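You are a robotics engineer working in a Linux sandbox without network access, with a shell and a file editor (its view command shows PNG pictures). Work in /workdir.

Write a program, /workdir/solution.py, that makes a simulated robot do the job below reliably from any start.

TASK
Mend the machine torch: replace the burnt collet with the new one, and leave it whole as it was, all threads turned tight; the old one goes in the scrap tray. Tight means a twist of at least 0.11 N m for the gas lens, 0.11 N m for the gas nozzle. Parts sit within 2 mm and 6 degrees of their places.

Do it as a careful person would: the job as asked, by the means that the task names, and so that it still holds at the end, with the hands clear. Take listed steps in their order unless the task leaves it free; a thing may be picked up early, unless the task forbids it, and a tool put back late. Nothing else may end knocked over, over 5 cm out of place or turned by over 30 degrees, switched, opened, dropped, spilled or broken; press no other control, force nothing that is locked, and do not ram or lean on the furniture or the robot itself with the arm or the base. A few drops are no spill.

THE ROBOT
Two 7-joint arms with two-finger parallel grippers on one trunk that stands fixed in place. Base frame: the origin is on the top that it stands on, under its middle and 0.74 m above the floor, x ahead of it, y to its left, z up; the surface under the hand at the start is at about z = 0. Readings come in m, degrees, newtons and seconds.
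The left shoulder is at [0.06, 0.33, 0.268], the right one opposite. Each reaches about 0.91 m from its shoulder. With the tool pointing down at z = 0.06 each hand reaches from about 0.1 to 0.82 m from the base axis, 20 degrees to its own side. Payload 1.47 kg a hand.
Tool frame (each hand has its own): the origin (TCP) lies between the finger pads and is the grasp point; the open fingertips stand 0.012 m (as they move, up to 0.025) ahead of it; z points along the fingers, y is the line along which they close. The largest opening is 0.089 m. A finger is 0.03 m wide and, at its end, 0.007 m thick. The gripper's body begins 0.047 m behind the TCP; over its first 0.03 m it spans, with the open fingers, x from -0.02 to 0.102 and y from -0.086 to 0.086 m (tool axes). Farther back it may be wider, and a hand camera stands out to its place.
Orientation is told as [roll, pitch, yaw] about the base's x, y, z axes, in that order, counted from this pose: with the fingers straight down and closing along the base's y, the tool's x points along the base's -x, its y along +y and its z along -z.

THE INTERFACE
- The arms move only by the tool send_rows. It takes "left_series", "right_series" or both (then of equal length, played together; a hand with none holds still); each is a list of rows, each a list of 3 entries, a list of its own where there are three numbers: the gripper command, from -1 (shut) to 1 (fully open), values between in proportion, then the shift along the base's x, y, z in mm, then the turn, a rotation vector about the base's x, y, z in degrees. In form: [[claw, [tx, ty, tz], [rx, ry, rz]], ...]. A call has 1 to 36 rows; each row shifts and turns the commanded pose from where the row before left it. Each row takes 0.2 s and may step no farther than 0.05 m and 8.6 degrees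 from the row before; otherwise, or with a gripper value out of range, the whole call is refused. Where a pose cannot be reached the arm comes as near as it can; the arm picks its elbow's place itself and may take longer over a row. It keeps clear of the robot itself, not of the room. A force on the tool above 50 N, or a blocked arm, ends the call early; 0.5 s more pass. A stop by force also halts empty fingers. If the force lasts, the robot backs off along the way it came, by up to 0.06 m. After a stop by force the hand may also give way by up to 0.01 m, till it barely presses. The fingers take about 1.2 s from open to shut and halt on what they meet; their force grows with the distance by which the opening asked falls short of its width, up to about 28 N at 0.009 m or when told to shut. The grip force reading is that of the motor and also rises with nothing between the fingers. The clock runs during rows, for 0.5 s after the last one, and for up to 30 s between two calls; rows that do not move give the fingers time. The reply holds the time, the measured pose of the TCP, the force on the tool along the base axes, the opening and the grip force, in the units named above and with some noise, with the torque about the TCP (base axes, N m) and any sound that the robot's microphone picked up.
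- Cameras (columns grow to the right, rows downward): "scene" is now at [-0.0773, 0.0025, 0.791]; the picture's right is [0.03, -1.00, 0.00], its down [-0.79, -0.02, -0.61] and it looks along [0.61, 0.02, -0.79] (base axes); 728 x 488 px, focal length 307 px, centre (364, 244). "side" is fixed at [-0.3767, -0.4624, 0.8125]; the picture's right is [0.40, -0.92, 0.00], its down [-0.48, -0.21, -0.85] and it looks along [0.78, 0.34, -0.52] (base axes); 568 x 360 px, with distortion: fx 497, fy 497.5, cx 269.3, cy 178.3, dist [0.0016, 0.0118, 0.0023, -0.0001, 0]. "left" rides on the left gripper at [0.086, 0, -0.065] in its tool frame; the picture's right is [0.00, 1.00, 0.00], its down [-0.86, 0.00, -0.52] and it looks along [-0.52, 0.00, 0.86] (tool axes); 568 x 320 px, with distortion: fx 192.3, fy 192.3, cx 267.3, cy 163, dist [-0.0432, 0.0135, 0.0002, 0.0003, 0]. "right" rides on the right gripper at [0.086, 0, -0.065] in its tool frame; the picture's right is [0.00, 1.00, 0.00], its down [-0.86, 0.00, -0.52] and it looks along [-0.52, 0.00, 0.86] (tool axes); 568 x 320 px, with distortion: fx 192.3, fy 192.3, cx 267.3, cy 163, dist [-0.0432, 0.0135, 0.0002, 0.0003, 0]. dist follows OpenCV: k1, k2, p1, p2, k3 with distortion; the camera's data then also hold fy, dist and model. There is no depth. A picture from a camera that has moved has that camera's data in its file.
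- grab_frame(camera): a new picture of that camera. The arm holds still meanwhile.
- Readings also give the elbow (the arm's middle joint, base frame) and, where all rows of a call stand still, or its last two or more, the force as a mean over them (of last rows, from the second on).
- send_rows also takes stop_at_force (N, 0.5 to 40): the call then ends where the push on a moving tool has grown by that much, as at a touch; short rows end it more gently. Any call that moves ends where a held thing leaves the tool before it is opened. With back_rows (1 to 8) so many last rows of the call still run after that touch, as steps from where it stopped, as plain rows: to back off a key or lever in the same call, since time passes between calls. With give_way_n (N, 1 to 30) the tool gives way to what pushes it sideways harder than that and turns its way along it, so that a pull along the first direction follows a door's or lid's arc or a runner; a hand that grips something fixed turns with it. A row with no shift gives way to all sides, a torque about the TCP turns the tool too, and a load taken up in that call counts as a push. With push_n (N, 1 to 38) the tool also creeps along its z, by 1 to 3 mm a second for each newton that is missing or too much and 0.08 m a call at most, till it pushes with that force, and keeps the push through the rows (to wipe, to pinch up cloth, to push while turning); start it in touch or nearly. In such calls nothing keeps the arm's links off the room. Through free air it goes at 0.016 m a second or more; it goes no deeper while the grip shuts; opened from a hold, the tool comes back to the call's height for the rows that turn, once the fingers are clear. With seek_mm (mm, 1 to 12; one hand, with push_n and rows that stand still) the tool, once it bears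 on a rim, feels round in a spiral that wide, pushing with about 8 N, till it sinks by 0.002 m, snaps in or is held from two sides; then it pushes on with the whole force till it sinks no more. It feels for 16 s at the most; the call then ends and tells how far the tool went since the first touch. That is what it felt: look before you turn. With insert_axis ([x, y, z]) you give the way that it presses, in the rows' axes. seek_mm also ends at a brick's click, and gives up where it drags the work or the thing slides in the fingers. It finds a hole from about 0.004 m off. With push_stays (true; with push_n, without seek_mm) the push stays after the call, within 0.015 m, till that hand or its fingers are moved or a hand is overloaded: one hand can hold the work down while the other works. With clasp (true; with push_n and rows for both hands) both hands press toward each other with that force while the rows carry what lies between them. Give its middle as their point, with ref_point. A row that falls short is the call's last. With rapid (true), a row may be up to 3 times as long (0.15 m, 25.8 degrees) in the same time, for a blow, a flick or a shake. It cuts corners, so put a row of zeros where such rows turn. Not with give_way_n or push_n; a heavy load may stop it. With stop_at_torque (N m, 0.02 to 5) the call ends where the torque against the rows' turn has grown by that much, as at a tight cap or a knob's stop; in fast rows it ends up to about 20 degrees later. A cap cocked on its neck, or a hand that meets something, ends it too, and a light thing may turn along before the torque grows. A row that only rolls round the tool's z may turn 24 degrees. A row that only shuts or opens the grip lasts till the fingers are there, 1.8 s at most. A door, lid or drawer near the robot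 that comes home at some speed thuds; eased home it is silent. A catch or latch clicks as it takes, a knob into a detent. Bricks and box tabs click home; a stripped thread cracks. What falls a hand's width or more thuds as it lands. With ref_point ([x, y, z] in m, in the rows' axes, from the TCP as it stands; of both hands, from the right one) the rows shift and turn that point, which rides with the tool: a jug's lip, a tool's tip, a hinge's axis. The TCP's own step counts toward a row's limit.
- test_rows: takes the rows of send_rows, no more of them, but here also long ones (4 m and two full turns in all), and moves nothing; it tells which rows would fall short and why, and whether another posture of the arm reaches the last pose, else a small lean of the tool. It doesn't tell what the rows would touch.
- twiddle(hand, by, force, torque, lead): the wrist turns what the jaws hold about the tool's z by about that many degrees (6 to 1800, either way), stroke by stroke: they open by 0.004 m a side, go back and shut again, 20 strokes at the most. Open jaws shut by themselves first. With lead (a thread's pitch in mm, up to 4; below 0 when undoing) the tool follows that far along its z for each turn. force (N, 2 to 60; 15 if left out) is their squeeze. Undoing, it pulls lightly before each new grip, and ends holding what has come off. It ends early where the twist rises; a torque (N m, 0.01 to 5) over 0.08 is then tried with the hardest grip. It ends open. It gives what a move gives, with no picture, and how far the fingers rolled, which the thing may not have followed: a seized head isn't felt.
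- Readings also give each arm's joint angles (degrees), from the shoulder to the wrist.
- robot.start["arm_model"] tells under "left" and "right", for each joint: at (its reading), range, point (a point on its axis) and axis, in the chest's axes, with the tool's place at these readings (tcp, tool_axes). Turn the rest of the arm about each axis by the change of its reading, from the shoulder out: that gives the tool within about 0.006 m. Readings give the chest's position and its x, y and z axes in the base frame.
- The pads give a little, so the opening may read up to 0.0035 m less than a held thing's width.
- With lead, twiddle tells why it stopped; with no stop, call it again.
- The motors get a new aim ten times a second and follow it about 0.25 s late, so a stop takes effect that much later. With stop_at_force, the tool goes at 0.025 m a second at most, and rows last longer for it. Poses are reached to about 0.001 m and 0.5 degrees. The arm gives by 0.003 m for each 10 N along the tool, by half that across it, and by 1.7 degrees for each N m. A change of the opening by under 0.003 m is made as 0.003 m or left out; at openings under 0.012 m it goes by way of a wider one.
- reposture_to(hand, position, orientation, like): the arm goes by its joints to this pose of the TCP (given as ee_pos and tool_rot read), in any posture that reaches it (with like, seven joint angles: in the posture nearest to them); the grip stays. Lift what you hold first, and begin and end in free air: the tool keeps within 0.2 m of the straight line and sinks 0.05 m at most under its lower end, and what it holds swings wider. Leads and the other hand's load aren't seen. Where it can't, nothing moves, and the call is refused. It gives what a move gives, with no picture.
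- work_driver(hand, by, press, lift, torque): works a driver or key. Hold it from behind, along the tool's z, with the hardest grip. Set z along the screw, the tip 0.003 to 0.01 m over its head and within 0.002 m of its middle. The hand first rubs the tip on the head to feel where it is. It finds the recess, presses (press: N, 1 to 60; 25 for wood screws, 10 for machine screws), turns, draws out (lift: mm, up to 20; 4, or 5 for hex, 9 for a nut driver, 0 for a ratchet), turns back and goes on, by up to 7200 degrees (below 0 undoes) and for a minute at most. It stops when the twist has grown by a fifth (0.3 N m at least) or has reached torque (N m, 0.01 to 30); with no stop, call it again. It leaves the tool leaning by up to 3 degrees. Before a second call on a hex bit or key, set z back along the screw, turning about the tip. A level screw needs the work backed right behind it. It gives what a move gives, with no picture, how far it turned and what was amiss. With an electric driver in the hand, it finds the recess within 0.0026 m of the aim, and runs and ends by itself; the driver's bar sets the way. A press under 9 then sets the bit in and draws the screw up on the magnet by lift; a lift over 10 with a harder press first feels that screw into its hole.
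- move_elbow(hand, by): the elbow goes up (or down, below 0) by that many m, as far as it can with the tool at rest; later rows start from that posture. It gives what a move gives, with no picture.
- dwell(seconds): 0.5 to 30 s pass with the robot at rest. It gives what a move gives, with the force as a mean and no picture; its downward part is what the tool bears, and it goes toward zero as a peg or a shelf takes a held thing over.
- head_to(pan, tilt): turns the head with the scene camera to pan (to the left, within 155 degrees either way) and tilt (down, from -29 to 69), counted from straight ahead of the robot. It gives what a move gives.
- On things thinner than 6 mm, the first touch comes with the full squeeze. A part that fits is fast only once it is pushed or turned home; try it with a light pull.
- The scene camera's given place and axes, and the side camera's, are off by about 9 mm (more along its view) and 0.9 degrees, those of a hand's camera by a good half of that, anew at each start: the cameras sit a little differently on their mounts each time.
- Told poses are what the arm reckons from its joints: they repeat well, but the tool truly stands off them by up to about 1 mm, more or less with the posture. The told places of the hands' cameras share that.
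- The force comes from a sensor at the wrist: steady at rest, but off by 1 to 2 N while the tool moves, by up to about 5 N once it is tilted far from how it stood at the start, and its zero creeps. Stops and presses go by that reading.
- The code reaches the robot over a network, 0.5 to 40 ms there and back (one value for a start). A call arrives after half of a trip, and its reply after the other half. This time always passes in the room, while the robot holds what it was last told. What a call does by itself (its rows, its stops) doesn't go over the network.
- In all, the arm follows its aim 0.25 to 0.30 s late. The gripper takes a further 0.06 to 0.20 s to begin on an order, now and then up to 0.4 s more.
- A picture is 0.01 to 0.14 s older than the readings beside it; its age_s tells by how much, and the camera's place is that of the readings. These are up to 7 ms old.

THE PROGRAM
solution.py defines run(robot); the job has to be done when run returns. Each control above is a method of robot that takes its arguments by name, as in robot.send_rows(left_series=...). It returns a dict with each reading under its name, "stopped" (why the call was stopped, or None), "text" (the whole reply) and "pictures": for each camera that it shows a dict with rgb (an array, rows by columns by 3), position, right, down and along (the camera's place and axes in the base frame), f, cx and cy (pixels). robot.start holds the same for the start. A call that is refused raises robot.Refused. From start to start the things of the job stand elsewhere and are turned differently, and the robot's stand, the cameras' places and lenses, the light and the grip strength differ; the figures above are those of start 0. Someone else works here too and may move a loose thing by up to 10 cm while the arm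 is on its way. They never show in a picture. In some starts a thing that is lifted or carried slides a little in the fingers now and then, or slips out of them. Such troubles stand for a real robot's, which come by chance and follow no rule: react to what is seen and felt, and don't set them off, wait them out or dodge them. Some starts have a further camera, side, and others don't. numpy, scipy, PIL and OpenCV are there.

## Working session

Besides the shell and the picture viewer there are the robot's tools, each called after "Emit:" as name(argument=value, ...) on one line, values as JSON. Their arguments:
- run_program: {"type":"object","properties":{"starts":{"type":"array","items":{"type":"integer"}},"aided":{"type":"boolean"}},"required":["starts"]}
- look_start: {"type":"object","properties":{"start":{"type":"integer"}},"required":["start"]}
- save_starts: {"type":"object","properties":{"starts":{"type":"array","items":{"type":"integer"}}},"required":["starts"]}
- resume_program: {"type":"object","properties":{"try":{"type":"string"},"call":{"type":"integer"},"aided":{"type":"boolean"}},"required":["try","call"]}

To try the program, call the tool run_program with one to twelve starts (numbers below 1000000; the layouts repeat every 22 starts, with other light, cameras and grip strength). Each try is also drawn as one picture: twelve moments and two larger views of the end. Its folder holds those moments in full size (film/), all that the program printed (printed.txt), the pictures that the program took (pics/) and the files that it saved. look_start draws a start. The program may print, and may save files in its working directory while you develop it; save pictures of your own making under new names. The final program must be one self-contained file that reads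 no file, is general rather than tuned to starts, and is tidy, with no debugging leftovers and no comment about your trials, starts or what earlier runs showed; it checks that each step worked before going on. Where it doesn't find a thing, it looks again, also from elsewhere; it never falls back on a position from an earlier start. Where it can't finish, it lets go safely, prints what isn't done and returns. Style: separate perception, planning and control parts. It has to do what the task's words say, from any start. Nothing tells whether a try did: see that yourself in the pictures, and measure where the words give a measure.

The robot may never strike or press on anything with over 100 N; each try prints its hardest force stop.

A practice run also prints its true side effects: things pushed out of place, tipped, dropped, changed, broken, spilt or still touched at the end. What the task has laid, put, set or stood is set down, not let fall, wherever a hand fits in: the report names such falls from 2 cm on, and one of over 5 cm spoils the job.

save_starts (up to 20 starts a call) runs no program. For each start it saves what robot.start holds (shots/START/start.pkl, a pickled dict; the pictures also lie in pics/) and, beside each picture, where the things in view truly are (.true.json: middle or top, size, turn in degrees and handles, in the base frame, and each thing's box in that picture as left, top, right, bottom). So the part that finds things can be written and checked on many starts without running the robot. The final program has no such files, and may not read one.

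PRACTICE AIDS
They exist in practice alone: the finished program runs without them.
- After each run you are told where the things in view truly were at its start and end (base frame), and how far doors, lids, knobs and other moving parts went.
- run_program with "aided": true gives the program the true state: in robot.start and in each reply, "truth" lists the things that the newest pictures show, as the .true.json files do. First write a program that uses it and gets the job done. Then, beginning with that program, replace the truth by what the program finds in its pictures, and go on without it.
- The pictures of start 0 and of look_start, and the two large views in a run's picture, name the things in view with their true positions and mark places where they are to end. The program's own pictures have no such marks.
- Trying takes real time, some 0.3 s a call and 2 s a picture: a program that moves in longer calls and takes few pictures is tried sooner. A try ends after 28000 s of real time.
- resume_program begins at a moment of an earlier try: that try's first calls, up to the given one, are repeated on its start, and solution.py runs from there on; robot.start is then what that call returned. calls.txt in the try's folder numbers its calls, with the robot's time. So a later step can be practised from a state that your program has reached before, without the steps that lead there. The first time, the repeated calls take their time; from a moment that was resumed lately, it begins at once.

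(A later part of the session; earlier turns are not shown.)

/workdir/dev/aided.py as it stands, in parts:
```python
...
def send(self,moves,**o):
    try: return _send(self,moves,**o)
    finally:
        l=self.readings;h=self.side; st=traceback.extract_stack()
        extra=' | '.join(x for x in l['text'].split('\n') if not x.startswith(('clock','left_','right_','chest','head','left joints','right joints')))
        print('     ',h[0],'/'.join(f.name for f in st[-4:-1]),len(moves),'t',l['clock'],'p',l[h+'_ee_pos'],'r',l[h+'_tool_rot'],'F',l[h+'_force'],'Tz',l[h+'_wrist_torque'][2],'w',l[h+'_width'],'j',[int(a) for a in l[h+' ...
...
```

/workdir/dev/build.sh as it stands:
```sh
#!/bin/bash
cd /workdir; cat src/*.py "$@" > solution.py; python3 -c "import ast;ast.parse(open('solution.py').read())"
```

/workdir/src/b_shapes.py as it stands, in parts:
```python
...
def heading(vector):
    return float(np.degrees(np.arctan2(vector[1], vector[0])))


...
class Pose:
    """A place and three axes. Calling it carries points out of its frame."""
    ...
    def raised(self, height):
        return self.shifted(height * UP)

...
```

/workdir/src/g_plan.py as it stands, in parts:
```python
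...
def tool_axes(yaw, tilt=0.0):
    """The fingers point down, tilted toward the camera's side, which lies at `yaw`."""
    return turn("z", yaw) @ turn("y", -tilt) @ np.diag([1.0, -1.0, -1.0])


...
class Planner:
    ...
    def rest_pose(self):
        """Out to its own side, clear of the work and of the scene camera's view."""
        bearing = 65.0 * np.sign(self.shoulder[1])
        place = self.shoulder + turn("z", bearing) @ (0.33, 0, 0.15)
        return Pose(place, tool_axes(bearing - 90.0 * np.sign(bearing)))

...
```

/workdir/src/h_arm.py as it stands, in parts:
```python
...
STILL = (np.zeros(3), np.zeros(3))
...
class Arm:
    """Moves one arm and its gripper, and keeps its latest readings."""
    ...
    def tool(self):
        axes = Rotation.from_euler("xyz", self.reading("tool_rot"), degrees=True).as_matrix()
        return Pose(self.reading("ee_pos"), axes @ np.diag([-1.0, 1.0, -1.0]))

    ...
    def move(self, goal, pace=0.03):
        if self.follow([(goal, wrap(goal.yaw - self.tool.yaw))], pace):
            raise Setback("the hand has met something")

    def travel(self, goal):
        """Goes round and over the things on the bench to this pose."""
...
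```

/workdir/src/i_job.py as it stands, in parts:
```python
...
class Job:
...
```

```bash
cd /workdir; grep -v "^      " runs/015_start1/printed.txt | cut -c1-200; grep -v "^      " runs/015_start5/printed.txt | cut -c1-200; grep -n "screw the gas nozzle on" -B200 runs/015_start5/printed.txt | head -0; awk '/burnt collet in the scrap/{f=1} f' runs/015_start5/printed.txt | cut -c1-210 | head -40
```

```text
   v008 locate wire guide ([0.684, -0.075, 0.12], 0.0, 0, [0.085, 0.155])
   v009 held wire guide off(mm,tool) [0.  0.2 0.1] tilt 0 yaw 0.0 z [0.085, 0.155]
   v010 held wire guide off(mm,tool) [-0.1  0.5  0.2] tilt 0 yaw 15.0 z [0.019, 0.089]
   v011 held wire guide off(mm,tool) [-0.3  0.   0.3] tilt 0 yaw 15.0 z [0.0, 0.07]
   v012 locate wire guide ([0.638, -0.199, 0.035], 15.0, 0, [0.0, 0.07])
Done: take the wire guide off.
   v013 locate gas nozzle ([0.65, -0.075, 0.118], 0.0, 0, [0.091, 0.145])
   v014 held gas nozzle off(mm,tool) [-0.  -0.7  0.5] tilt 0 yaw 125.0 z [0.101, 0.156]
   v015 held gas nozzle off(mm,tool) [0.2 0.7 0.6] tilt 0 yaw 23.0 z [0.018, 0.073]
   v016 held gas nozzle off(mm,tool) [-0.1  0.9 -0.1] tilt 0 yaw 22.0 z [0.0, 0.054]
   v017 locate gas nozzle ([0.551, -0.195, 0.027], 22.0, 0, [0.0, 0.054])
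Done: unscrew the gas nozzle.
   v018 locate gas lens ([0.65, -0.075, 0.112], 0.0, 0, [0.099, 0.125])
   v019 held gas lens off(mm,tool) [-1.9 -0.4  0.1] tilt 0 yaw 125.0 z [0.11, 0.136]
   v020 held gas lens off(mm,tool) [-0.7 -0.   0.6] tilt 1 yaw -9.0 z [0.019, 0.045]
   v021 held gas lens off(mm,tool) [-0.4  0.3  0.5] tilt 0 yaw -9.0 z [0.0, 0.026]
   v022 locate gas lens ([0.61, 0.025, 0.013], -9.0, 0, [0.0, 0.026])
Done: unscrew the gas lens.
   v023 locate electrode ([0.65, -0.076, 0.118], 6.0, 1, [0.085, 0.152])
   v024 held electrode off(mm,tool) [ 0.   0.6 -0.1] tilt 0 yaw 6.0 z [0.085, 0.152]
   v025 held electrode off(mm,tool) [0.1 0.3 0.4] tilt 0 yaw 7.0 z [0.041, 0.108]
   v026 held electrode off(mm,tool) [-0.3  0.7  0.5] tilt 1 yaw 7.0 z [0.006, 0.073]
   v027 locate electrode ([0.51, -0.071, 0.04], 7.0, 0, [0.006, 0.073])
Done: pull the electrode out.
   v028 locate burnt collet ([0.65, -0.075, 0.102], 1.0, 0, [0.086, 0.117])
   v029 held burnt collet off(mm,tool) [-0.2  0.3  1.6] tilt 0 yaw 8.0 z [0.086, 0.117]
   v030 held burnt collet off(mm,tool) [-0.8  0.6  1.2] tilt 0 yaw 8.0 z [0.036, 0.067]
   v031 held burnt collet off(mm,tool) [0.1 1.  1.5] tilt 0 yaw 8.0 z [0.004, 0.035]
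   v032 locate burnt collet ([0.441, 0.049, 0.02], 8.0, 0, [0.004, 0.035])
Done: put the burnt collet in the scrap tray.
   v033 locate new collet ([0.554, 0.008, 0.016], -46.0, 0, [0.0, 0.031])
   v034 held new collet off(mm,tool) [0.  0.1 0.1] tilt 0 yaw -46.0 z [0.0, 0.031]
   MOVED new collet [0.554, 0.008, 0.016] [0.651, -0.075, 0.132] -29.0 1
   v035 held new collet off(mm,tool) [0.7 0.6 0.3] tilt 1 yaw -29.0 z [0.116, 0.147]
   MOVED new collet [0.651, -0.075, 0.132] [0.65, -0.075, 0.102] -30.0 1
   v036 held new collet off(mm,tool) [-0.4  0.2  0.3] tilt 1 yaw -30.0 z [0.086, 0.117]
   v037 locate new collet ([0.65, -0.075, 0.102], -30.0, 0, [0.086, 0.117])
Done: fit the new collet.
   v038 locate electrode ([0.51, -0.071, 0.04], 7.0, 0, [0.006, 0.073])
   v039 held electrode off(mm,tool) [-0.3  0.4  0. ] tilt 0 yaw 8.0 z [0.006, 0.073]
   v040 held electrode off(mm,tool) [ 0.1  0.3 -0.1] tilt 0 yaw 1.0 z [0.128, 0.195]
   v041 held electrode off(mm,tool) [-0.6  1.1 -0.4] tilt 0 yaw 2.0 z [0.085, 0.152]
   v042 locate electrode ([0.65, -0.076, 0.118], 2.0, 0, [0.085, 0.152])
Done: fit the electrode.
   v043 locate gas lens ([0.61, 0.025, 0.013], -9.0, 0, [0.0, 0.026])
   v044 held gas lens off(mm,tool) [-1.7  0.2  0.3] tilt 0 yaw -10.0 z [0.0, 0.026]
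   v045 held gas lens off(mm,tool) [-1.   0.4  0.5] tilt 1 yaw -46.0 z [0.164, 0.191]
twists [0.12 0.13 0.11 0.34 0.16 0.2  0.12]
   v046 held gas lens off(mm,tool) [1.1 0.2 0.2] tilt 0 yaw -48.0 z [0.099, 0.125]
   v047 locate gas lens ([0.65, -0.075, 0.112], -48.0, 0, [0.099, 0.125])
Done: screw the gas lens on.
   v048 locate gas nozzle ([0.551, -0.195, 0.027], 22.0, 0, [0.0, 0.054])
   v049 held gas nozzle off(mm,tool) [-0.5  0.7  0.2] tilt 0 yaw 22.0 z [0.0, 0.054]
   v050 held gas nozzle off(mm,tool) [0.4 0.5 0.6] tilt 0 yaw 15.0 z [0.163, 0.217]
twists [0.18 0.25 0.29]
   v051 held gas nozzle off(mm,tool) [0.2 0.  0. ] tilt 0 yaw -3.0 z [0.091, 0.145]
   v052 locate gas nozzle ([0.65, -0.075, 0.118], -3.0, 0, [0.091, 0.145])
Done: screw the gas nozzle on.
   v053 locate wire guide ([0.638, -0.199, 0.035], 15.0, 0, [0.0, 0.07])
   v054 held wire guide off(mm,tool) [-0.1  0.6  0.1] tilt 0 yaw 15.0 z [0.0, 0.07]
   v055 held wire guide off(mm,tool) [-0.   0.4 -0.2] tilt 0 yaw 0.0 z [0.113, 0.183]
   v056 held wire guide off(mm,tool) [0.1 0.3 0.1] tilt 0 yaw 0.0 z [0.085, 0.155]
   v057 locate wire guide ([0.684, -0.075, 0.12], 0.0, 0, [0.085, 0.155])
Done: fit the wire guide.
   v008 locate wire guide ([0.225, -0.134, 0.12], -90.0, 0, [0.085, 0.155])
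   v009 held wire guide off(mm,tool) [ 0.1  1.  -0. ] tilt 0 yaw -90.0 z [0.085, 0.155]
   v010 held wire guide off(mm,tool) [ 1.4 -0.7 -0.1] tilt 0 yaw -135.0 z [0.018, 0.088]
   v011 held wire guide off(mm,tool) [ 0.8 -0.5 -0.3] tilt 0 yaw -135.0 z [0.0, 0.07]
   v012 locate wire guide ([0.355, -0.09, 0.035], -135.0, 0, [0.0, 0.07])
Done: take the wire guide off.
   v013 locate gas nozzle ([0.225, -0.1, 0.118], -90.0, 0, [0.091, 0.145])
   v014 held gas nozzle off(mm,tool) [-2.8  0.2 -0.8] tilt 1 yaw 122.0 z [0.102, 0.156]
   v015 held gas nozzle off(mm,tool) [-1.6  0.9 -0.2] tilt 1 yaw -13.0 z [0.019, 0.074]
   v016 held gas nozzle off(mm,tool) [-1.2  0.5 -0.7] tilt 1 yaw -13.0 z [0.0, 0.055]
   v017 locate gas nozzle ([0.344, -0.221, 0.027], -13.0, 0, [0.0, 0.054])
Done: unscrew the gas nozzle.
   v018 locate gas lens ([0.225, -0.1, 0.112], -90.0, 0, [0.099, 0.125])
   v019 held gas lens off(mm,tool) [-1.9  0.4 -0.6] tilt 1 yaw 19.0 z [0.11, 0.136]
   v020 held gas lens off(mm,tool) [ 0.4  0.3 -0.2] tilt 1 yaw -55.0 z [0.019, 0.046]
   v021 held gas lens off(mm,tool) [ 0.4 -0.6 -0.8] tilt 0 yaw -56.0 z [0.0, 0.026]
   v022 locate gas lens ([0.365, -0.02, 0.013], -55.0, 0, [0.0, 0.026])
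Done: unscrew the gas lens.
   v023 locate electrode ([0.226, -0.1, 0.118], -90.0, 2, [0.085, 0.152])
   v024 held electrode off(mm,tool) [ 0.5  1.1 -0.1] tilt 1 yaw -90.0 z [0.085, 0.152]
   v025 held electrode off(mm,tool) [0.4 0.7 1.1] tilt 1 yaw -90.0 z [0.041, 0.108]
   v026 held electrode off(mm,tool) [-1.   0.7  1. ] tilt 3 yaw -90.0 z [0.006, 0.073]
   v027 locate electrode ([0.23, 0.039, 0.04], -90.0, 1, [0.006, 0.073])
Done: pull the electrode out.
   v028 locate burnt collet ([0.225, -0.1, 0.102], -82.0, 0, [0.086, 0.117])
   v029 held burnt collet off(mm,tool) [-0.3  0.7  0.3] tilt 1 yaw -83.0 z [0.086, 0.117]
   v030 held burnt collet off(mm,tool) [-1.5  0.2  1.5] tilt 1 yaw -83.0 z [0.036, 0.067]
   v031 held burnt collet off(mm,tool) [-0.6  0.   2. ] tilt 1 yaw -83.0 z [0.004, 0.035]
   v032 locate burnt collet ([0.35, 0.109, 0.02], -84.0, 0, [0.004, 0.035])
Done: put the burnt collet in the scrap tray.
   v033 locate new collet ([0.104, -0.02, 0.016], -130.0, 0, [0.0, 0.031])
   v034 held new collet off(mm,tool) [-0.   0.2 -0.1] tilt 1 yaw -130.0 z [0.0, 0.032]
   MOVED new collet [0.104, -0.021, 0.016] [0.225, -0.101, 0.133] -75.0 1
   v035 held new collet off(mm,tool) [-1.1  1.  -1. ] tilt 1 yaw -75.0 z [0.118, 0.149]
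Trying again, since the new collet has not gone home.
Stopped, since holding. Not done: fit the new collet; fit the electrode; screw the gas lens on; screw the gas nozzle on; fit the wire guide.
Done: put the burnt collet in the scrap tray.
      r transfer/pick/open 1 t 278.0 p [0.3497, 0.1096, 0.0723] r [0.0, 0.0, -120.1] F [0.4, 0.2, 0.1] Tz 0.0 w 0.0327 j [-75, -35, 126, 112, 37, 50, -28] 
      r pick/travel/follow 15 t 281.5 p [0.1038, -0.0199, 0.066] r [0.2, -0.3, -179.8] F [0.3, 0.5, -0.3] Tz 0.01 w 0.0327 j [10, -39, 77, 155, 54, 49, 42] 
   v033 locate new collet ([0.104, -0.02, 0.016], -130.0, 0, [0.0, 0.031])
      r pick/move/follow 2 t 282.5 p [0.1042, -0.0194, 0.0606] r [-0.1, 0.4, 179.7] F [0.2, 0.5, 0.1] Tz 0.01 w 0.0327 j [9, -39, 79, 156, 55, 48, 42] 
      r pick/feel/follow 5 t 284.0 p [0.1041, -0.0206, 0.0444] r [0.2, -0.3, -179.7] F [0.5, 0.4, -0.1] Tz 0.01 w 0.0327 j [5, -36, 84, 156, 57, 44, 40] 
      r transfer/pick/shut_on 1 t 285.4 p [0.1041, -0.0207, 0.0443] r [0.2, -0.3, -179.7] F [0.7, 0.2, -0.1] Tz 0.01 w 0.0129 j [5, -36, 84, 156, 57, 44, 40] 
   v034 held new collet off(mm,tool) [-0.   0.2 -0.1] tilt 1 yaw -130.0 z [0.0, 0.032]
      r pick/feel/follow 5 t 286.9 p [0.1045, -0.0208, 0.0599] r [0.2, -0.3, -179.7] F [0.1, 0.3, -0.6] Tz 0.0 w 0.0129 j [9, -38, 79, 156, 55, 48, 41] 
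      r put/travel/follow 15 t 290.5 p [0.2247, -0.0996, 0.1614] r [0.2, 0.0, -125.0] F [0.1, 0.1, -0.5] Tz 0.01 w 0.0129 j [20, -39, 33, 157, 24, 59, -20] 
   MOVED new collet [0.104, -0.021, 0.016] [0.225, -0.101, 0.133] -75.0 1
   v035 held new collet off(mm,tool) [-1.1  1.  -1. ] tilt 1 yaw -75.0 z [0.118, 0.149]
      r insert/move/follow 2 t 291.4 p [0.2248, -0.0998, 0.1545] r [0.3, -0.5, -124.5] F [0.2, -0.1, 0.2] Tz 0.01 w 0.0129 j [19, -38, 34, 157, 24, 58, -20] 
      r insert/feel/follow 9 t 292.8 p [0.2247, -0.0989, 0.1471] r [0.1, -0.4, -124.5] F [0.1, 0.6, -0.1] Tz 0.0 w 0.0129 j [20, -37, 34, 158, 24, 56, -20] stopped in row 4 (right hand): the force on the tool c
      r insert/move/follow 2 t 293.7 p [0.225, -0.0997, 0.1518] r [0.2, -0.4, -124.5] F [-0.3, 0.2, -0.2] Tz 0.0 w 0.0129 j [20, -38, 34, 158, 24, 57, -20] 
      r insert/move/follow 2 t 294.7 p [0.2259, -0.0997, 0.1502] r [0.1, -0.4, -124.5] F [-0.4, 1.1, 0.5] Tz 0.0 w 0.0129 j [19, -37, 34, 158, 24, 57, -21] 
      r insert/feel/follow 8 t 295.7 p [0.2254, -0.0996, 0.1495] r [0.1, -0.4, -124.5] F [-0.5, 0.2, 0.1] Tz 0.01 w 0.0129 j [20, -37, 34, 158, 24, 56, -20] stopped in row 2 (right hand): the force on the tool 
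      r insert/move/follow 2 t 296.6 p [0.2256, -0.0994, 0.1538] r [0.2, -0.4, -124.5] F [0.1, 0.2, -0.3] Tz 0.0 w 0.0129 j [20, -38, 34, 157, 23, 57, -20] 
      r insert/move/follow 2 t 297.5 p [0.2254, -0.0996, 0.1525] r [0.2, -0.4, -125.0] F [0.1, 0.4, -0.2] Tz 0.0 w 0.0129 j [19, -38, 34, 158, 24, 57, -20] 
      r insert/feel/follow 8 t 298.7 p [0.2256, -0.0992, 0.1491] r [0.1, -0.4, -125.0] F [-1.0, 0.8, 0.2] Tz 0.01 w 0.0129 j [20, -37, 34, 158, 24, 56, -20] stopped in row 3 (right hand): the force on the tool 
      r insert/move/follow 2 t 299.6 p [0.2256, -0.0992, 0.1526] r [0.2, -0.4, -125.0] F [0.3, 0.0, 0.0] Tz 0.01 w 0.0129 j [20, -37, 34, 158, 23, 57, -20] 
      r insert/move/follow 2 t 300.6 p [0.2246, -0.0992, 0.1526] r [0.1, 0.1, -124.5] F [0.1, 0.2, -0.6] Tz 0.02 w 0.0129 j [20, -38, 34, 158, 24, 57, -20] 
      r insert/feel/follow 8 t 301.9 p [0.2245, -0.0991, 0.1431] r [0.1, -0.3, -124.5] F [0.6, 1.1, -0.9] Tz 0.0 w 0.0129 j [20, -36, 34, 159, 24, 55, -20] stopped in row 4 (right hand): the force on the tool c
      r insert/move/follow 2 t 302.9 p [0.2244, -0.099, 0.1474] r [0.1, -0.3, -124.5] F [0.2, 0.5, -0.1] Tz 0.01 w 0.0129 j [20, -37, 34, 158, 24, 56, -20] 
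      r insert/move/follow 2 t 303.8 p [0.2247, -0.0992, 0.1467] r [-0.1, -0.1, -125.0] F [-1.0, 2.9, 0.4] Tz 0.0 w 0.0129 j [20, -37, 34, 158, 24, 56, -20] 
      r insert/feel/follow 7 t 304.9 p [0.2244, -0.0996, 0.1435] r [-0.1, 0.2, -125.0] F [1.0, 3.7, -1.3] Tz 0.0 w 0.0129 j [20, -37, 34, 159, 24, 55, -20] stopped in row 3 (right hand): the force on the tool c
      r insert/move/follow 2 t 305.8 p [0.2242, -0.0997, 0.1473] r [0.3, 0.0, -125.0] F [-0.9, 4.4, -1.0] Tz 0.0 w 0.0129 j [20, -37, 34, 159, 24, 56, -20] 
      r insert/move/follow 2 t 306.8 p [0.2244, -0.0997, 0.1475] r [0.1, -0.3, -124.4] F [-1.3, 4.7, -0.4] Tz 0.0 w 0.0129 j [20, -37, 34, 158, 24, 56, -20] 
      r insert/feel/follow 7 t 308.0 p [0.2245, -0.0997, 0.1436] r [-0.1, -0.2, -124.4] F [-1.5, 4.5, -0.8] Tz 0.0 w 0.0129 j [20, -37, 34, 159, 24, 55, -20] stopped in row 3 (right hand): the force on the tool
      r insert/move/follow 2 t 308.9 p [0.224, -0.1008, 0.1476] r [-0.1, -0.3, -124.4] F [-1.0, 4.5, -1.5] Tz 0.0 w 0.0129 j [20, -37, 33, 159, 24, 56, -20] 
      r insert/move/follow 2 t 309.8 p [0.2247, -0.1001, 0.1474] r [0.1, -0.7, -124.8] F [-4.1, 3.5, 1.0] Tz 0.01 w 0.0129 j [20, -37, 34, 158, 23, 56, -20] 
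      r insert/feel/follow 7 t 310.9 p [0.2249, -0.0999, 0.1448] r [0.3, -0.8, -124.7] F [-2.6, 3.2, -1.8] Tz 0.01 w 0.0129 j [20, -36, 34, 158, 23, 56, -20] stopped in row 3 (right hand): the force on the tool
      r insert/move/follow 2 t 311.8 p [0.2248, -0.1003, 0.1476] r [0.1, -0.8, -124.6] F [-4.2, 4.6, -2.3] Tz 0.0 w 0.0129 j [20, -37, 34, 158, 23, 56, -20] 
      r insert/move/follow 2 t 312.8 p [0.2258, -0.1004, 0.1494] r [0.3, -0.4, -124.9] F [-7.9, 2.3, 2.4] Tz 0.0 w 0.0129 j [20, -37, 34, 158, 23, 56, -20] 
      r insert/feel/follow 8 t 313.7 p [0.2263, -0.1002, 0.1495] r [0.3, -0.3, -124.8] F [-2.4, 1.1, 0.8] Tz 0.01 w 0.0129 j [20, -37, 33, 158, 23, 56, -20] stopped in row 2 (right hand): the force on the tool 
      r insert/move/follow 2 t 314.6 p [0.2283, -0.1012, 0.1537] r [0.5, -0.2, -124.9] F [0.1, 0.4, 0.0] Tz 0.01 w 0.0129 j [20, -37, 33, 158, 23, 57, -20] 
      r insert/move/follow 2 t 315.6 p [0.2257, -0.0985, 0.1523] r [0.5, -0.3, -124.9] F [0.4, -0.1, 0.0] Tz 0.01 w 0.0129 j [20, -37, 34, 158, 23, 57, -19] 
      r insert/feel/follow 8 t 316.6 p [0.2256, -0.0984, 0.1495] r [0.5, -0.2, -124.9] F [0.2, 0.2, -0.1] Tz 0.01 w 0.0129 j [20, -37, 34, 158, 23, 56, -19] stopped in row 3 (right hand): the force on the tool 
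      r insert/move/follow 2 t 317.6 p [0.2263, -0.0992, 0.1535] r [0.5, -0.2, -124.9] F [0.2, 0.4, -0.2] Tz 0.02 w 0.0129 j [20, -37, 33, 158, 23, 57, -19] 
      r insert/move/follow 2 t 318.5 p [0.2257, -0.0976, 0.1526] r [0.0, -0.3, -124.4] F [0.4, 0.5, -0.2] Tz 0.01 w 0.0129 j [20, -37, 33, 157, 23, 57, -20] 
```

```bash
cd /workdir
cat > dev/e13.py <<'E'

def run(robot):
    j=Job(robot); a=j.arms[1]
    Arm.send=_send
    def show(tag,ref):
        l=a.readings; print(tag,np.round(1000*(a.tool.place-ref.place),1),np.round(Rotation.from_matrix(a.tool.axes@ref.axes.T).as_rotvec(degrees=True),2),l['right_joint angles'])
    for P in ((0.225,-0.1,0.2),(0.45,0.1,0.16)):
        g=Pose(P,tool_axes(heading(np.array(P)-a.planner.shoulder)))
        if P[0]>0.3:
            j.arms[0].travel(j.arms[0].planner.rest_pose())
        a.travel(g.raised(0.06)); a.move(g); show('arrived',g)
        a.send([STILL]*5); show('still',g)
        for ax,st in ((0,0.0004),(1,0.0004),(2,0.0004),(5,0.25)):
            c=0
            for sgn in [1]*4+[-1]*8+[1]*4:
                v=np.zeros(6); v[ax]=sgn*st; c+=sgn*st
                a.send([(v[:3],v[3:])]); show('ax%d cmd %5.2f'%(ax,c*(1000 if ax<3 else 1)),g)
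E
dev/build.sh dev/aided.py dev/e13.py
```

```text
(no output)
```

Emit:
run_program(starts=[5], aided=true)

```text
start 5: the program ran to its end; ended at 114 s after 135 calls; force stops 0; side effects: none; picture: runs/016_start5/film.png
truly, at the start (base frame, m): insulator ring middle [0.225, -0.1, 0.088], turned -90.0 degrees; new collet middle [0.104, -0.02, 0.016], turned -130.0 degrees; wire guide middle [0.225, -0.134, 0.12], turned -90.0 degrees; gas lens middle [0.225, -0.1, 0.112], turned -90.0 degrees; gas nozzle middle [0.225, -0.1, 0.118], turned -90.0 degrees; scrap top [0.35, 0.11, 0.004], turned -90.0 degrees; scrap tray middle [0.35, 0.11, 0.013], turned -90.0 degrees; spares holder middle [0.23, 0.09, 0.015], turned -90.0 degrees; leaflet middle [0.538, -0.236, 0.133], turned -93.0 degrees; slotted block middle [0.075, 0.1, 0.014], turned -81.0 degrees
truly, at the end (base frame, m): insulator ring middle [0.225, -0.1, 0.088], turned -90.0 degrees; new collet middle [0.104, -0.02, 0.016], turned -130.0 degrees; wire guide middle [0.225, -0.134, 0.12], turned -90.0 degrees; gas nozzle middle [0.225, -0.1, 0.118], turned -90.0 degrees; scrap top [0.35, 0.11, 0.004], turned -90.0 degrees; scrap tray middle [0.35, 0.11, 0.013], turned -90.0 degrees; spares holder middle [0.23, 0.09, 0.015], turned -90.0 degrees; leaflet middle [0.538, -0.236, 0.133], turned -93.0 degrees; slotted block middle [0.075, 0.1, 0.014], turned -81.0 degrees
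.2]
ax2 cmd  0.80 [0.3 0.1 0.9] [-0.22  0.06 -0.31] [29.7, 26.3, 21.7, 95.1, -10.9, 60.9, 7.3]
ax2 cmd  0.40 [0.3 0.1 1. ] [-0.22  0.06 -0.31] [29.7, 26.2, 21.7, 95.1, -10.9, 60.9, 7.3]
ax2 cmd  0.00 [0.3 0.1 1. ] [-0.22  0.06 -0.31] [29.7, 26.2, 21.7, 95.1, -10.9, 60.9, 7.3]
ax2 cmd -0.40 [0.3 0.  0.1] [-0.22  0.06 -0.31] [29.7, 26.3, 21.7, 95.2, -10.9, 60.8, 7.3]
ax2 cmd -0.80 [0.3 0.  0.2] [-0.22  0.06 -0.31] [29.7, 26.3, 21.7, 95.2, -10.9, 60.8, 7.3]
ax2 cmd -1.20 [ 0.3 -0.1 -1.2] [-0.22  0.06 -0.31] [29.7, 26.4, 21.7, 95.3, -10.9, 60.6, 7.3]
ax2 cmd -1.60 [ 0.3  0.  -1.1] [-0.22  0.06 -0.31] [29.7, 26.4, 21.7, 95.3, -10.9, 60.6, 7.3]
ax2 cmd -1.20 [ 0.3  0.  -1.1] [-0.22  0.06 -0.31] [29.7, 26.4, 21.7, 95.3, -10.9, 60.6, 7.3]
ax2 cmd -0.80 [ 0.4 -0.1 -0.3] [-0.22  0.06 -0.31] [29.7, 26.3, 21.7, 95.2, -10.9, 60.7, 7.3]
ax2 cmd -0.40 [ 0.4 -0.1 -0.2] [-0.22  0.06 -0.31] [29.7, 26.3, 21.7, 95.2, -10.9, 60.8, 7.3]
ax2 cmd  0.00 [ 0.4 -0.1 -0.2] [-0.22  0.06 -0.31] [29.7, 26.3, 21.7, 95.2, -10.9, 60.8, 7.3]
ax5 cmd  0.25 [ 0.5 -0.1 -0.2] [-0.22  0.06  0.19] [29.7, 26.3, 21.8, 95.2, -11.0, 60.7, 6.8]
ax5 cmd  0.50 [ 0.4 -0.1 -0.3] [-0.22  0.06  0.19] [29.7, 26.3, 21.8, 95.2, -11.0, 60.7, 6.8]
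ax5 cmd  0.75 [ 0.5 -0.1 -0.3] [-0.22  0.06  0.69] [29.6, 26.3, 21.9, 95.2, -11.0, 60.7, 6.3]
ax5 cmd  1.00 [ 0.4 -0.1 -0.3] [-0.22  0.06  0.69] [29.6, 26.3, 21.8, 95.2, -11.0, 60.7, 6.3]
ax5 cmd  0.75 [ 0.4 -0.1 -0.3] [-0.22  0.06  0.69] [29.6, 26.3, 21.9, 95.2, -11.0, 60.7, 6.3]
ax5 cmd  0.50 [0.6 0.  1.1] [-0.22  0.06  0.19] [29.7, 26.3, 21.8, 95.1, -10.9, 60.9, 6.8]
ax5 cmd  0.25 [0.6 0.  1. ] [-0.22  0.06  0.19] [29.7, 26.3, 21.8, 95.1, -10.9, 60.9, 6.8]
ax5 cmd  0.00 [0.6 0.  0.9] [-0.22  0.06 -0.31] [29.7, 26.3, 21.7, 95.1, -10.9, 60.9, 7.3]
ax5 cmd -0.25 [0.6 0.  1. ] [-0.22  0.06 -0.31] [29.7, 26.3, 21.7, 95.1, -10.9, 60.9, 7.3]
ax5 cmd -0.50 [0.6 0.  0.9] [-0.21  0.06 -0.81] [29.8, 26.3, 21.6, 95.1, -10.8, 60.9, 7.7]
ax5 cmd -0.75 [0.6 0.  1. ] [-0.21  0.06 -0.81] [29.8, 26.2, 21.6, 95.1, -10.8, 60.9, 7.7]
ax5 cmd -1.00 [0.6 0.  0.9] [-0.21  0.06 -1.31] [29.9, 26.2, 21.5, 95.1, -10.8, 60.8, 8.2]
ax5 cmd -0.75 [ 0.6 -0.1  0.9] [-0.21  0.06 -0.81] [29.8, 26.2, 21.6, 95.1, -10.9, 60.8, 7.7]
ax5 cmd -0.50 [0.6 0.  0.9] [-0.21  0.06 -0.81] [29.8, 26.3, 21.6, 95.1, -10.9, 60.8, 7.7]
ax5 cmd -0.25 [ 0.6 -0.1  0.9] [-0.22  0.06 -0.31] [29.7, 26.3, 21.7, 95.1, -10.9, 60.8, 7.2]
ax5 cmd  0.00 [0.6 0.  0.9] [-0.22  0.06 -0.31] [29.7, 26.3, 21.7, 95.1, -10.9, 60.8, 7.3]
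```

```bash
cd /workdir; cat runs/016_start5/printed.txt | cut -c1-140
```

```text
arrived [ 0.1 -0.4 -0.8] [-0.08  0.06 -0.07] [33.6, -38.6, 18.7, 153.6, 12.8, 64.2, -11.6]
still [ 0.2 -0.3 -0.6] [-0.08  0.06 -0.07] [33.6, -38.6, 18.7, 153.6, 12.8, 64.2, -11.6]
ax0 cmd  0.40 [ 0.2 -0.3 -0.6] [-0.08  0.06 -0.07] [33.6, -38.6, 18.7, 153.6, 12.8, 64.2, -11.6]
ax0 cmd  0.80 [ 1.6 -0.4 -0.7] [-0.08  0.06 -0.07] [33.5, -38.4, 18.6, 153.5, 12.7, 64.1, -11.6]
ax0 cmd  1.20 [ 1.6 -0.3 -0.7] [-0.08  0.06 -0.07] [33.5, -38.4, 18.6, 153.5, 12.7, 64.1, -11.6]
ax0 cmd  1.60 [ 1.6 -0.3 -0.7] [-0.08  0.06 -0.07] [33.5, -38.4, 18.6, 153.5, 12.7, 64.1, -11.6]
ax0 cmd  1.20 [ 1.6 -0.3 -0.7] [-0.08  0.06 -0.07] [33.5, -38.4, 18.6, 153.5, 12.7, 64.1, -11.6]
ax0 cmd  0.80 [ 1.6 -0.3 -0.7] [-0.08  0.06 -0.07] [33.5, -38.4, 18.6, 153.5, 12.7, 64.1, -11.6]
ax0 cmd  0.40 [ 0.2 -0.3 -0.7] [-0.08  0.06 -0.07] [33.6, -38.6, 18.7, 153.6, 12.8, 64.1, -11.5]
ax0 cmd  0.00 [ 0.3 -0.4 -0.7] [-0.08  0.06 -0.07] [33.6, -38.6, 18.7, 153.6, 12.8, 64.1, -11.6]
ax0 cmd -0.40 [ 0.3 -0.3 -0.6] [-0.08  0.06 -0.07] [33.6, -38.6, 18.7, 153.6, 12.8, 64.1, -11.6]
ax0 cmd -0.80 [-0.9 -0.5 -0.5] [-0.08  0.06 -0.07] [33.7, -38.8, 18.8, 153.7, 12.9, 64.2, -11.5]
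ax0 cmd -1.20 [-0.8 -0.5 -0.5] [-0.08  0.06 -0.07] [33.7, -38.8, 18.7, 153.7, 12.9, 64.2, -11.5]
ax0 cmd -1.60 [-1.7 -0.4 -1. ] [-0.08  0.06 -0.07] [33.8, -38.9, 18.8, 153.8, 12.9, 64.3, -11.4]
ax0 cmd -1.20 [-1.6 -0.4 -0.9] [-0.08  0.06 -0.07] [33.8, -38.9, 18.8, 153.8, 12.9, 64.3, -11.4]
ax0 cmd -0.80 [-0.4 -0.3 -0.8] [-0.08  0.06 -0.07] [33.7, -38.8, 18.7, 153.7, 12.9, 64.2, -11.5]
ax0 cmd -0.40 [-0.5 -0.3 -0.8] [-0.08  0.06 -0.07] [33.7, -38.8, 18.7, 153.7, 12.9, 64.2, -11.5]
ax0 cmd  0.00 [ 0.8 -0.5 -0.6] [-0.08  0.06 -0.07] [33.6, -38.6, 18.7, 153.6, 12.8, 64.1, -11.6]
ax1 cmd  0.40 [ 0.4  0.7 -0.8] [-0.08  0.06 -0.07] [33.6, -38.4, 18.8, 153.5, 12.8, 64.0, -11.4]
ax1 cmd  0.80 [ 0.4  0.6 -0.9] [-0.08  0.06 -0.07] [33.6, -38.4, 18.8, 153.5, 12.8, 64.0, -11.5]
ax1 cmd  1.20 [ 0.4  0.6 -0.9] [-0.08  0.06 -0.07] [33.6, -38.4, 18.8, 153.5, 12.8, 64.0, -11.5]
ax1 cmd  1.60 [0.4 1.8 0.3] [-0.08  0.06 -0.07] [33.6, -38.3, 18.9, 153.2, 12.8, 64.2, -11.3]
ax1 cmd  1.20 [0.4 1.7 0.2] [-0.08  0.06 -0.07] [33.6, -38.3, 18.9, 153.2, 12.8, 64.2, -11.3]
ax1 cmd  0.80 [0.5 0.7 0.3] [-0.08  0.06 -0.07] [33.6, -38.5, 18.7, 153.4, 12.8, 64.2, -11.5]
ax1 cmd  0.40 [0.4 0.8 0.3] [-0.08  0.06 -0.07] [33.6, -38.5, 18.7, 153.4, 12.8, 64.2, -11.5]
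ax1 cmd  0.00 [ 0.5 -0.6 -0.1] [-0.08  0.06 -0.07] [33.6, -38.7, 18.6, 153.5, 12.8, 64.3, -11.6]
ax1 cmd -0.40 [ 0.5 -0.6 -0.1] [-0.08  0.06 -0.07] [33.6, -38.7, 18.6, 153.5, 12.8, 64.3, -11.6]
ax1 cmd -0.80 [ 0.5 -0.6 -0.1] [-0.08  0.06 -0.07] [33.6, -38.6, 18.6, 153.5, 12.8, 64.3, -11.6]
ax1 cmd -1.20 [ 0.4 -1.5  0. ] [-0.08  0.06 -0.07] [33.6, -38.8, 18.5, 153.6, 12.7, 64.3, -11.7]
ax1 cmd -1.60 [ 0.4 -1.4  0.1] [-0.08  0.06 -0.07] [33.6, -38.8, 18.5, 153.6, 12.7, 64.4, -11.7]
ax1 cmd -1.20 [ 0.4 -1.4  0.1] [-0.08  0.06 -0.07] [33.6, -38.8, 18.5, 153.6, 12.7, 64.4, -11.7]
ax1 cmd -0.80 [ 0.4 -1.4  0.1] [-0.08  0.06 -0.07] [33.6, -38.8, 18.5, 153.6, 12.7, 64.4, -11.7]
ax1 cmd -0.40 [ 0.6 -0.4  0. ] [-0.08  0.06 -0.07] [33.6, -38.6, 18.6, 153.5, 12.8, 64.3, -11.6]
ax1 cmd  0.00 [ 0.6 -0.5  0. ] [-0.08  0.06 -0.07] [33.6, -38.6, 18.6, 153.5, 12.8, 64.3, -11.6]
ax2 cmd  0.40 [ 0.6 -0.5  0. ] [-0.08  0.06 -0.07] [33.6, -38.6, 18.6, 153.5, 12.8, 64.3, -11.6]
ax2 cmd  0.80 [ 0.6 -0.5  0. ] [-0.08  0.06 -0.07] [33.6, -38.6, 18.6, 153.5, 12.8, 64.3, -11.6]
ax2 cmd  1.20 [ 0.6 -0.5  1.2] [ 0.    0.   -0.07] [33.6, -38.7, 18.6, 153.4, 12.7, 64.5, -11.6]
ax2 cmd  1.60 [ 0.5 -0.5  1. ] [-0.08  0.06 -0.07] [33.6, -38.7, 18.6, 153.4, 12.7, 64.5, -11.6]
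ax2 cmd  1.20 [ 0.5 -0.5  1. ] [-0.08  0.06 -0.07] [33.6, -38.7, 18.6, 153.4, 12.7, 64.5, -11.6]
ax2 cmd  0.80 [ 0.5 -0.5  1. ] [-0.08  0.06 -0.07] [33.6, -38.7, 18.6, 153.4, 12.7, 64.5, -11.6]
ax2 cmd  0.40 [ 0.4 -0.6 -0.1] [-0.08  0.06 -0.07] [33.6, -38.6, 18.6, 153.5, 12.8, 64.3, -11.6]
ax2 cmd  0.00 [ 0.4 -0.5  0. ] [-0.08  0.06 -0.07] [33.6, -38.6, 18.6, 153.5, 12.7, 64.3, -11.6]
ax2 cmd -0.40 [ 0.5 -0.5 -1. ] [-0.08  0.06 -0.07] [33.6, -38.6, 18.7, 153.7, 12.8, 64.1, -11.6]
ax2 cmd -0.80 [ 0.6 -0.4 -0.9] [-0.08  0.06 -0.07] [33.6, -38.6, 18.7, 153.6, 12.8, 64.1, -11.6]
ax2 cmd -1.20 [ 0.6 -0.4 -0.9] [-0.08  0.06 -0.07] [33.6, -38.6, 18.7, 153.6, 12.8, 64.1, -11.6]
ax2 cmd -1.60 [ 0.5 -0.5 -2.1] [-0.08  0.06 -0.07] [33.6, -38.5, 18.7, 153.8, 12.8, 63.9, -11.6]
ax2 cmd -1.20 [ 0.6 -0.4 -1.9] [-0.08  0.06 -0.07] [33.6, -38.5, 18.7, 153.8, 12.8, 63.9, -11.6]
ax2 cmd -0.80 [ 0.6 -0.4 -0.9] [-0.08  0.06 -0.07] [33.6, -38.6, 18.7, 153.6, 12.8, 64.1, -11.6]
ax2 cmd -0.40 [ 0.6 -0.4 -1.1] [-0.08  0.06 -0.07] [33.6, -38.6, 18.7, 153.7, 12.8, 64.1, -11.6]
ax2 cmd  0.00 [ 0.8 -0.5  0. ] [ 0.    0.   -0.07] [33.6, -38.6, 18.6, 153.5, 12.7, 64.2, -11.6]
ax5 cmd  0.25 [ 0.8 -0.6 -0.1] [-0.08  0.06 -0.07] [33.6, -38.6, 18.6, 153.5, 12.7, 64.2, -11.6]
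ax5 cmd  0.50 [ 0.8 -0.6 -0.1] [-0.08  0.06  0.43] [33.7, -38.6, 18.5, 153.5, 12.7, 64.2, -12.0]
ax5 cmd  0.75 [ 0.8 -0.6 -0.2] [-0.08  0.06  0.43] [33.7, -38.6, 18.5, 153.5, 12.7, 64.2, -12.0]
ax5 cmd  1.00 [ 0.8 -0.6 -0.2] [-0.08  0.06  0.93] [33.9, -38.6, 18.4, 153.6, 12.6, 64.2, -12.4]
ax5 cmd  0.75 [ 0.8 -0.6 -0.2] [-0.08  0.06  0.93] [33.8, -38.6, 18.4, 153.6, 12.6, 64.2, -12.4]
ax5 cmd  0.50 [ 0.8 -0.6 -0.2] [-0.08  0.06  0.43] [33.7, -38.6, 18.5, 153.5, 12.7, 64.2, -12.0]
ax5 cmd  0.25 [ 0.8 -0.6 -0.2] [-0.08  0.06  0.43] [33.7, -38.6, 18.5, 153.5, 12.7, 64.2, -12.0]
ax5 cmd  0.00 [ 0.8 -0.6 -0.2] [-0.08  0.06 -0.07] [33.6, -38.6, 18.6, 153.5, 12.7, 64.2, -11.6]
ax5 cmd -0.25 [ 0.8 -0.6 -0.2] [-0.08  0.06 -0.07] [33.6, -38.6, 18.6, 153.5, 12.7, 64.2, -11.6]
ax5 cmd -0.50 [ 0.8 -0.6 -0.3] [-0.08  0.06 -0.57] [33.5, -38.6, 18.7, 153.5, 12.8, 64.2, -11.1]
ax5 cmd -0.75 [ 0.8 -0.6 -0.2] [-0.08  0.06 -0.57] [33.5, -38.6, 18.7, 153.5, 12.8, 64.2, -11.1]
ax5 cmd -1.00 [ 0.8 -0.6 -0.3] [-0.08  0.06 -1.07] [33.4, -38.7, 18.8, 153.5, 12.9, 64.2, -10.7]
ax5 cmd -0.75 [ 0.8 -0.6 -0.3] [-0.08  0.06 -1.07] [33.4, -38.7, 18.8, 153.5, 12.9, 64.2, -10.7]
ax5 cmd -0.50 [ 0.8 -0.6 -0.3] [-0.08  0.06 -0.57] [33.5, -38.6, 18.7, 153.6, 12.8, 64.2, -11.1]
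ax5 cmd -0.25 [ 0.8 -0.6 -0.3] [-0.08  0.06 -0.57] [33.5, -38.6, 18.7, 153.6, 12.8, 64.2, -11.1]
ax5 cmd  0.00 [ 0.7  0.6 -0.2] [-0.08  0.06 -0.07] [33.6, -38.4, 18.7, 153.4, 12.8, 64.1, -11.5]
arrived [ 0.1 -0.2  0.2] [-0.22  0.06 -0.31] [29.7, 26.3, 21.7, 95.3, -10.9, 60.8, 7.3]
still [0.  0.1 0.3] [-0.22  0.06 -0.31] [29.7, 26.3, 21.7, 95.2, -10.9, 60.8, 7.3]
ax0 cmd  0.40 [1.  0.2 0.1] [-0.22  0.06 -0.31] [29.7, 26.4, 21.7, 95.0, -10.9, 60.8, 7.3]
ax0 cmd  0.80 [1.1 0.2 0.1] [-0.22  0.06 -0.31] [29.7, 26.4, 21.7, 95.0, -10.9, 60.8, 7.3]
ax0 cmd  1.20 [1.1 0.2 0.2] [-0.22  0.06 -0.31] [29.7, 26.4, 21.7, 95.0, -10.9, 60.8, 7.3]
ax0 cmd  1.60 [ 2.   0.2 -0.1] [-0.22  0.06 -0.31] [29.7, 26.5, 21.7, 94.8, -11.0, 60.9, 7.2]
ax0 cmd  1.20 [1.9 0.2 0. ] [-0.22  0.06 -0.31] [29.7, 26.5, 21.7, 94.8, -11.0, 60.9, 7.2]
ax0 cmd  0.80 [0.8 0.2 0. ] [-0.22  0.06 -0.31] [29.7, 26.4, 21.7, 95.0, -10.9, 60.8, 7.3]
ax0 cmd  0.40 [ 0.8  0.2 -0.1] [-0.22  0.06 -0.31] [29.7, 26.4, 21.7, 95.0, -10.9, 60.8, 7.3]
ax0 cmd  0.00 [-0.1  0.1  0.1] [-0.22  0.06 -0.31] [29.7, 26.3, 21.7, 95.2, -10.9, 60.7, 7.3]
ax0 cmd -0.40 [-0.1  0.   0.1] [-0.22  0.06 -0.31] [29.7, 26.3, 21.7, 95.2, -10.9, 60.7, 7.3]
ax0 cmd -0.80 [-0.1  0.   0.1] [-0.22  0.06 -0.31] [29.7, 26.3, 21.7, 95.2, -10.9, 60.7, 7.3]
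ax0 cmd -1.20 [-0.9  0.1  0. ] [-0.22  0.06 -0.31] [29.8, 26.1, 21.8, 95.5, -10.9, 60.7, 7.4]
ax0 cmd -1.60 [-0.8  0.1  0. ] [-0.22  0.06 -0.31] [29.8, 26.1, 21.8, 95.4, -10.9, 60.7, 7.4]
ax0 cmd -1.20 [-0.8  0.1 -0.1] [-0.22  0.06 -0.31] [29.8, 26.1, 21.8, 95.4, -10.9, 60.7, 7.4]
ax0 cmd -0.80 [-0.8  0.1  0. ] [-0.22  0.06 -0.31] [29.8, 26.1, 21.8, 95.4, -10.9, 60.7, 7.4]
ax0 cmd -0.40 [0.2 0.2 0.2] [-0.22  0.06 -0.31] [29.7, 26.3, 21.7, 95.2, -10.9, 60.7, 7.3]
ax0 cmd  0.00 [0.2 0.2 0.2] [-0.22  0.06 -0.31] [29.7, 26.3, 21.7, 95.2, -10.9, 60.7, 7.3]
ax1 cmd  0.40 [0.2 0.2 0.2] [-0.22  0.06 -0.31] [29.7, 26.3, 21.7, 95.2, -10.9, 60.7, 7.3]
ax1 cmd  0.80 [ 0.1  1.1 -0.3] [-0.22  0.06 -0.31] [29.8, 26.4, 21.7, 95.0, -11.0, 60.8, 7.4]
ax1 cmd  1.20 [ 0.2  1.  -0.2] [-0.22  0.06 -0.31] [29.8, 26.4, 21.7, 95.0, -11.0, 60.8, 7.4]
ax1 cmd  1.60 [-0.1  2.  -0.2] [-0.22  0.06 -0.31] [30.0, 26.6, 21.7, 94.8, -11.0, 60.9, 7.5]
ax1 cmd  1.20 [ 0.   1.9 -0.1] [-0.22  0.06 -0.31] [29.9, 26.6, 21.7, 94.8, -11.0, 60.9, 7.5]
ax1 cmd  0.80 [0.4 0.9 0.1] [-0.22  0.06 -0.31] [29.8, 26.4, 21.7, 95.0, -11.0, 60.8, 7.4]
ax1 cmd  0.40 [0.3 1.  0. ] [-0.22  0.06 -0.31] [29.8, 26.4, 21.7, 95.0, -11.0, 60.8, 7.4]
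ax1 cmd  0.00 [ 0.1 -0.1  0.8] [-0.14 -0.01 -0.31] [29.7, 26.2, 21.7, 95.2, -10.9, 60.8, 7.3]
ax1 cmd -0.40 [0.4 0.2 0.1] [-0.22  0.06 -0.31] [29.7, 26.3, 21.7, 95.2, -10.9, 60.8, 7.3]
ax1 cmd -0.80 [ 0.3 -1.1  0.3] [-0.22  0.06 -0.31] [29.6, 26.2, 21.7, 95.4, -10.9, 60.7, 7.2]
ax1 cmd -1.20 [ 0.2 -1.2  0.3] [-0.22  0.06 -0.31] [29.6, 26.2, 21.7, 95.4, -10.9, 60.7, 7.2]
ax1 cmd -1.60 [ 0.2 -1.1  0.2] [-0.22  0.06 -0.31] [29.6, 26.2, 21.7, 95.4, -10.9, 60.7, 7.2]
ax1 cmd -1.20 [ 0.2 -1.1  0.3] [-0.22  0.06 -0.31] [29.6, 26.2, 21.7, 95.4, -10.9, 60.7, 7.2]
ax1 cmd -0.80 [ 0.2 -1.1  0.3] [-0.22  0.06 -0.31] [29.6, 26.2, 21.7, 95.4, -10.9, 60.7, 7.2]
ax1 cmd -0.40 [0.3 0.1 0.2] [-0.22  0.06 -0.31] [29.8, 26.3, 21.7, 95.2, -10.9, 60.8, 7.3]
ax1 cmd  0.00 [0.3 0.  0.2] [-0.22  0.06 -0.31] [29.7, 26.3, 21.7, 95.2, -10.9, 60.8, 7.3]
ax2 cmd  0.40 [0.3 0.2 1.2] [-0.22  0.06 -0.31] [29.7, 26.2, 21.7, 95.1, -10.9, 60.9, 7.3]
ax2 cmd  0.80 [0.4 0.1 1.1] [-0.22  0.06 -0.31] [29.7, 26.2, 21.7, 95.1, -10.9, 60.9, 7.3]
ax2 cmd  1.20 [0.3 0.1 1.1] [-0.22  0.06 -0.31] [29.7, 26.2, 21.7, 95.1, -10.9, 60.9, 7.3]
ax2 cmd  1.60 [0.1 0.1 2.2] [-0.22  0.06 -0.31] [29.7, 26.2, 21.7, 95.0, -10.9, 61.0, 7.2]
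ax2 cmd  1.20 [0.  0.  2.1] [-0.22  0.06 -0.31] [29.7, 26.2, 21.7, 95.0, -10.9, 61.0, 7.2]
ax2 cmd  0.80 [0.3 0.1 0.9] [-0.22  0.06 -0.31] [29.7, 26.3, 21.7, 95.1, -10.9, 60.9, 7.3]
ax2 cmd  0.40 [0.3 0.1 1. ] [-0.22  0.06 -0.31] [29.7, 26.2, 21.7, 95.1, -10.9, 60.9, 7.3]
ax2 cmd  0.00 [0.3 0.1 1. ] [-0.22  0.06 -0.31] [29.7, 26.2, 21.7, 95.1, -10.9, 60.9, 7.3]
ax2 cmd -0.40 [0.3 0.  0.1] [-0.22  0.06 -0.31] [29.7, 26.3, 21.7, 95.2, -10.9, 60.8, 7.3]
ax2 cmd -0.80 [0.3 0.  0.2] [-0.22  0.06 -0.31] [29.7, 26.3, 21.7, 95.2, -10.9, 60.8, 7.3]
ax2 cmd -1.20 [ 0.3 -0.1 -1.2] [-0.22  0.06 -0.31] [29.7, 26.4, 21.7, 95.3, -10.9, 60.6, 7.3]
ax2 cmd -1.60 [ 0.3  0.  -1.1] [-0.22  0.06 -0.31] [29.7, 26.4, 21.7, 95.3, -10.9, 60.6, 7.3]
ax2 cmd -1.20 [ 0.3  0.  -1.1] [-0.22  0.06 -0.31] [29.7, 26.4, 21.7, 95.3, -10.9, 60.6, 7.3]
ax2 cmd -0.80 [ 0.4 -0.1 -0.3] [-0.22  0.06 -0.31] [29.7, 26.3, 21.7, 95.2, -10.9, 60.7, 7.3]
ax2 cmd -0.40 [ 0.4 -0.1 -0.2] [-0.22  0.06 -0.31] [29.7, 26.3, 21.7, 95.2, -10.9, 60.8, 7.3]
ax2 cmd  0.00 [ 0.4 -0.1 -0.2] [-0.22  0.06 -0.31] [29.7, 26.3, 21.7, 95.2, -10.9, 60.8, 7.3]
ax5 cmd  0.25 [ 0.5 -0.1 -0.2] [-0.22  0.06  0.19] [29.7, 26.3, 21.8, 95.2, -11.0, 60.7, 6.8]
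ax5 cmd  0.50 [ 0.4 -0.1 -0.3] [-0.22  0.06  0.19] [29.7, 26.3, 21.8, 95.2, -11.0, 60.7, 6.8]
ax5 cmd  0.75 [ 0.5 -0.1 -0.3] [-0.22  0.06  0.69] [29.6, 26.3, 21.9, 95.2, -11.0, 60.7, 6.3]
ax5 cmd  1.00 [ 0.4 -0.1 -0.3] [-0.22  0.06  0.69] [29.6, 26.3, 21.8, 95.2, -11.0, 60.7, 6.3]
ax5 cmd  0.75 [ 0.4 -0.1 -0.3] [-0.22  0.06  0.69] [29.6, 26.3, 21.9, 95.2, -11.0, 60.7, 6.3]
ax5 cmd  0.50 [0.6 0.  1.1] [-0.22  0.06  0.19] [29.7, 26.3, 21.8, 95.1, -10.9, 60.9, 6.8]
ax5 cmd  0.25 [0.6 0.  1. ] [-0.22  0.06  0.19] [29.7, 26.3, 21.8, 95.1, -10.9, 60.9, 6.8]
ax5 cmd  0.00 [0.6 0.  0.9] [-0.22  0.06 -0.31] [29.7, 26.3, 21.7, 95.1, -10.9, 60.9, 7.3]
ax5 cmd -0.25 [0.6 0.  1. ] [-0.22  0.06 -0.31] [29.7, 26.3, 21.7, 95.1, -10.9, 60.9, 7.3]
ax5 cmd -0.50 [0.6 0.  0.9] [-0.21  0.06 -0.81] [29.8, 26.3, 21.6, 95.1, -10.8, 60.9, 7.7]
ax5 cmd -0.75 [0.6 0.  1. ] [-0.21  0.06 -0.81] [29.8, 26.2, 21.6, 95.1, -10.8, 60.9, 7.7]
ax5 cmd -1.00 [0.6 0.  0.9] [-0.21  0.06 -1.31] [29.9, 26.2, 21.5, 95.1, -10.8, 60.8, 8.2]
ax5 cmd -0.75 [ 0.6 -0.1  0.9] [-0.21  0.06 -0.81] [29.8, 26.2, 21.6, 95.1, -10.9, 60.8, 7.7]
ax5 cmd -0.50 [0.6 0.  0.9] [-0.21  0.06 -0.81] [29.8, 26.3, 21.6, 95.1, -10.9, 60.8, 7.7]
ax5 cmd -0.25 [ 0.6 -0.1  0.9] [-0.22  0.06 -0.31] [29.7, 26.3, 21.7, 95.1, -10.9, 60.8, 7.2]
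ax5 cmd  0.00 [0.6 0.  0.9] [-0.22  0.06 -0.31] [29.7, 26.3, 21.7, 95.1, -10.9, 60.8, 7.3]
```

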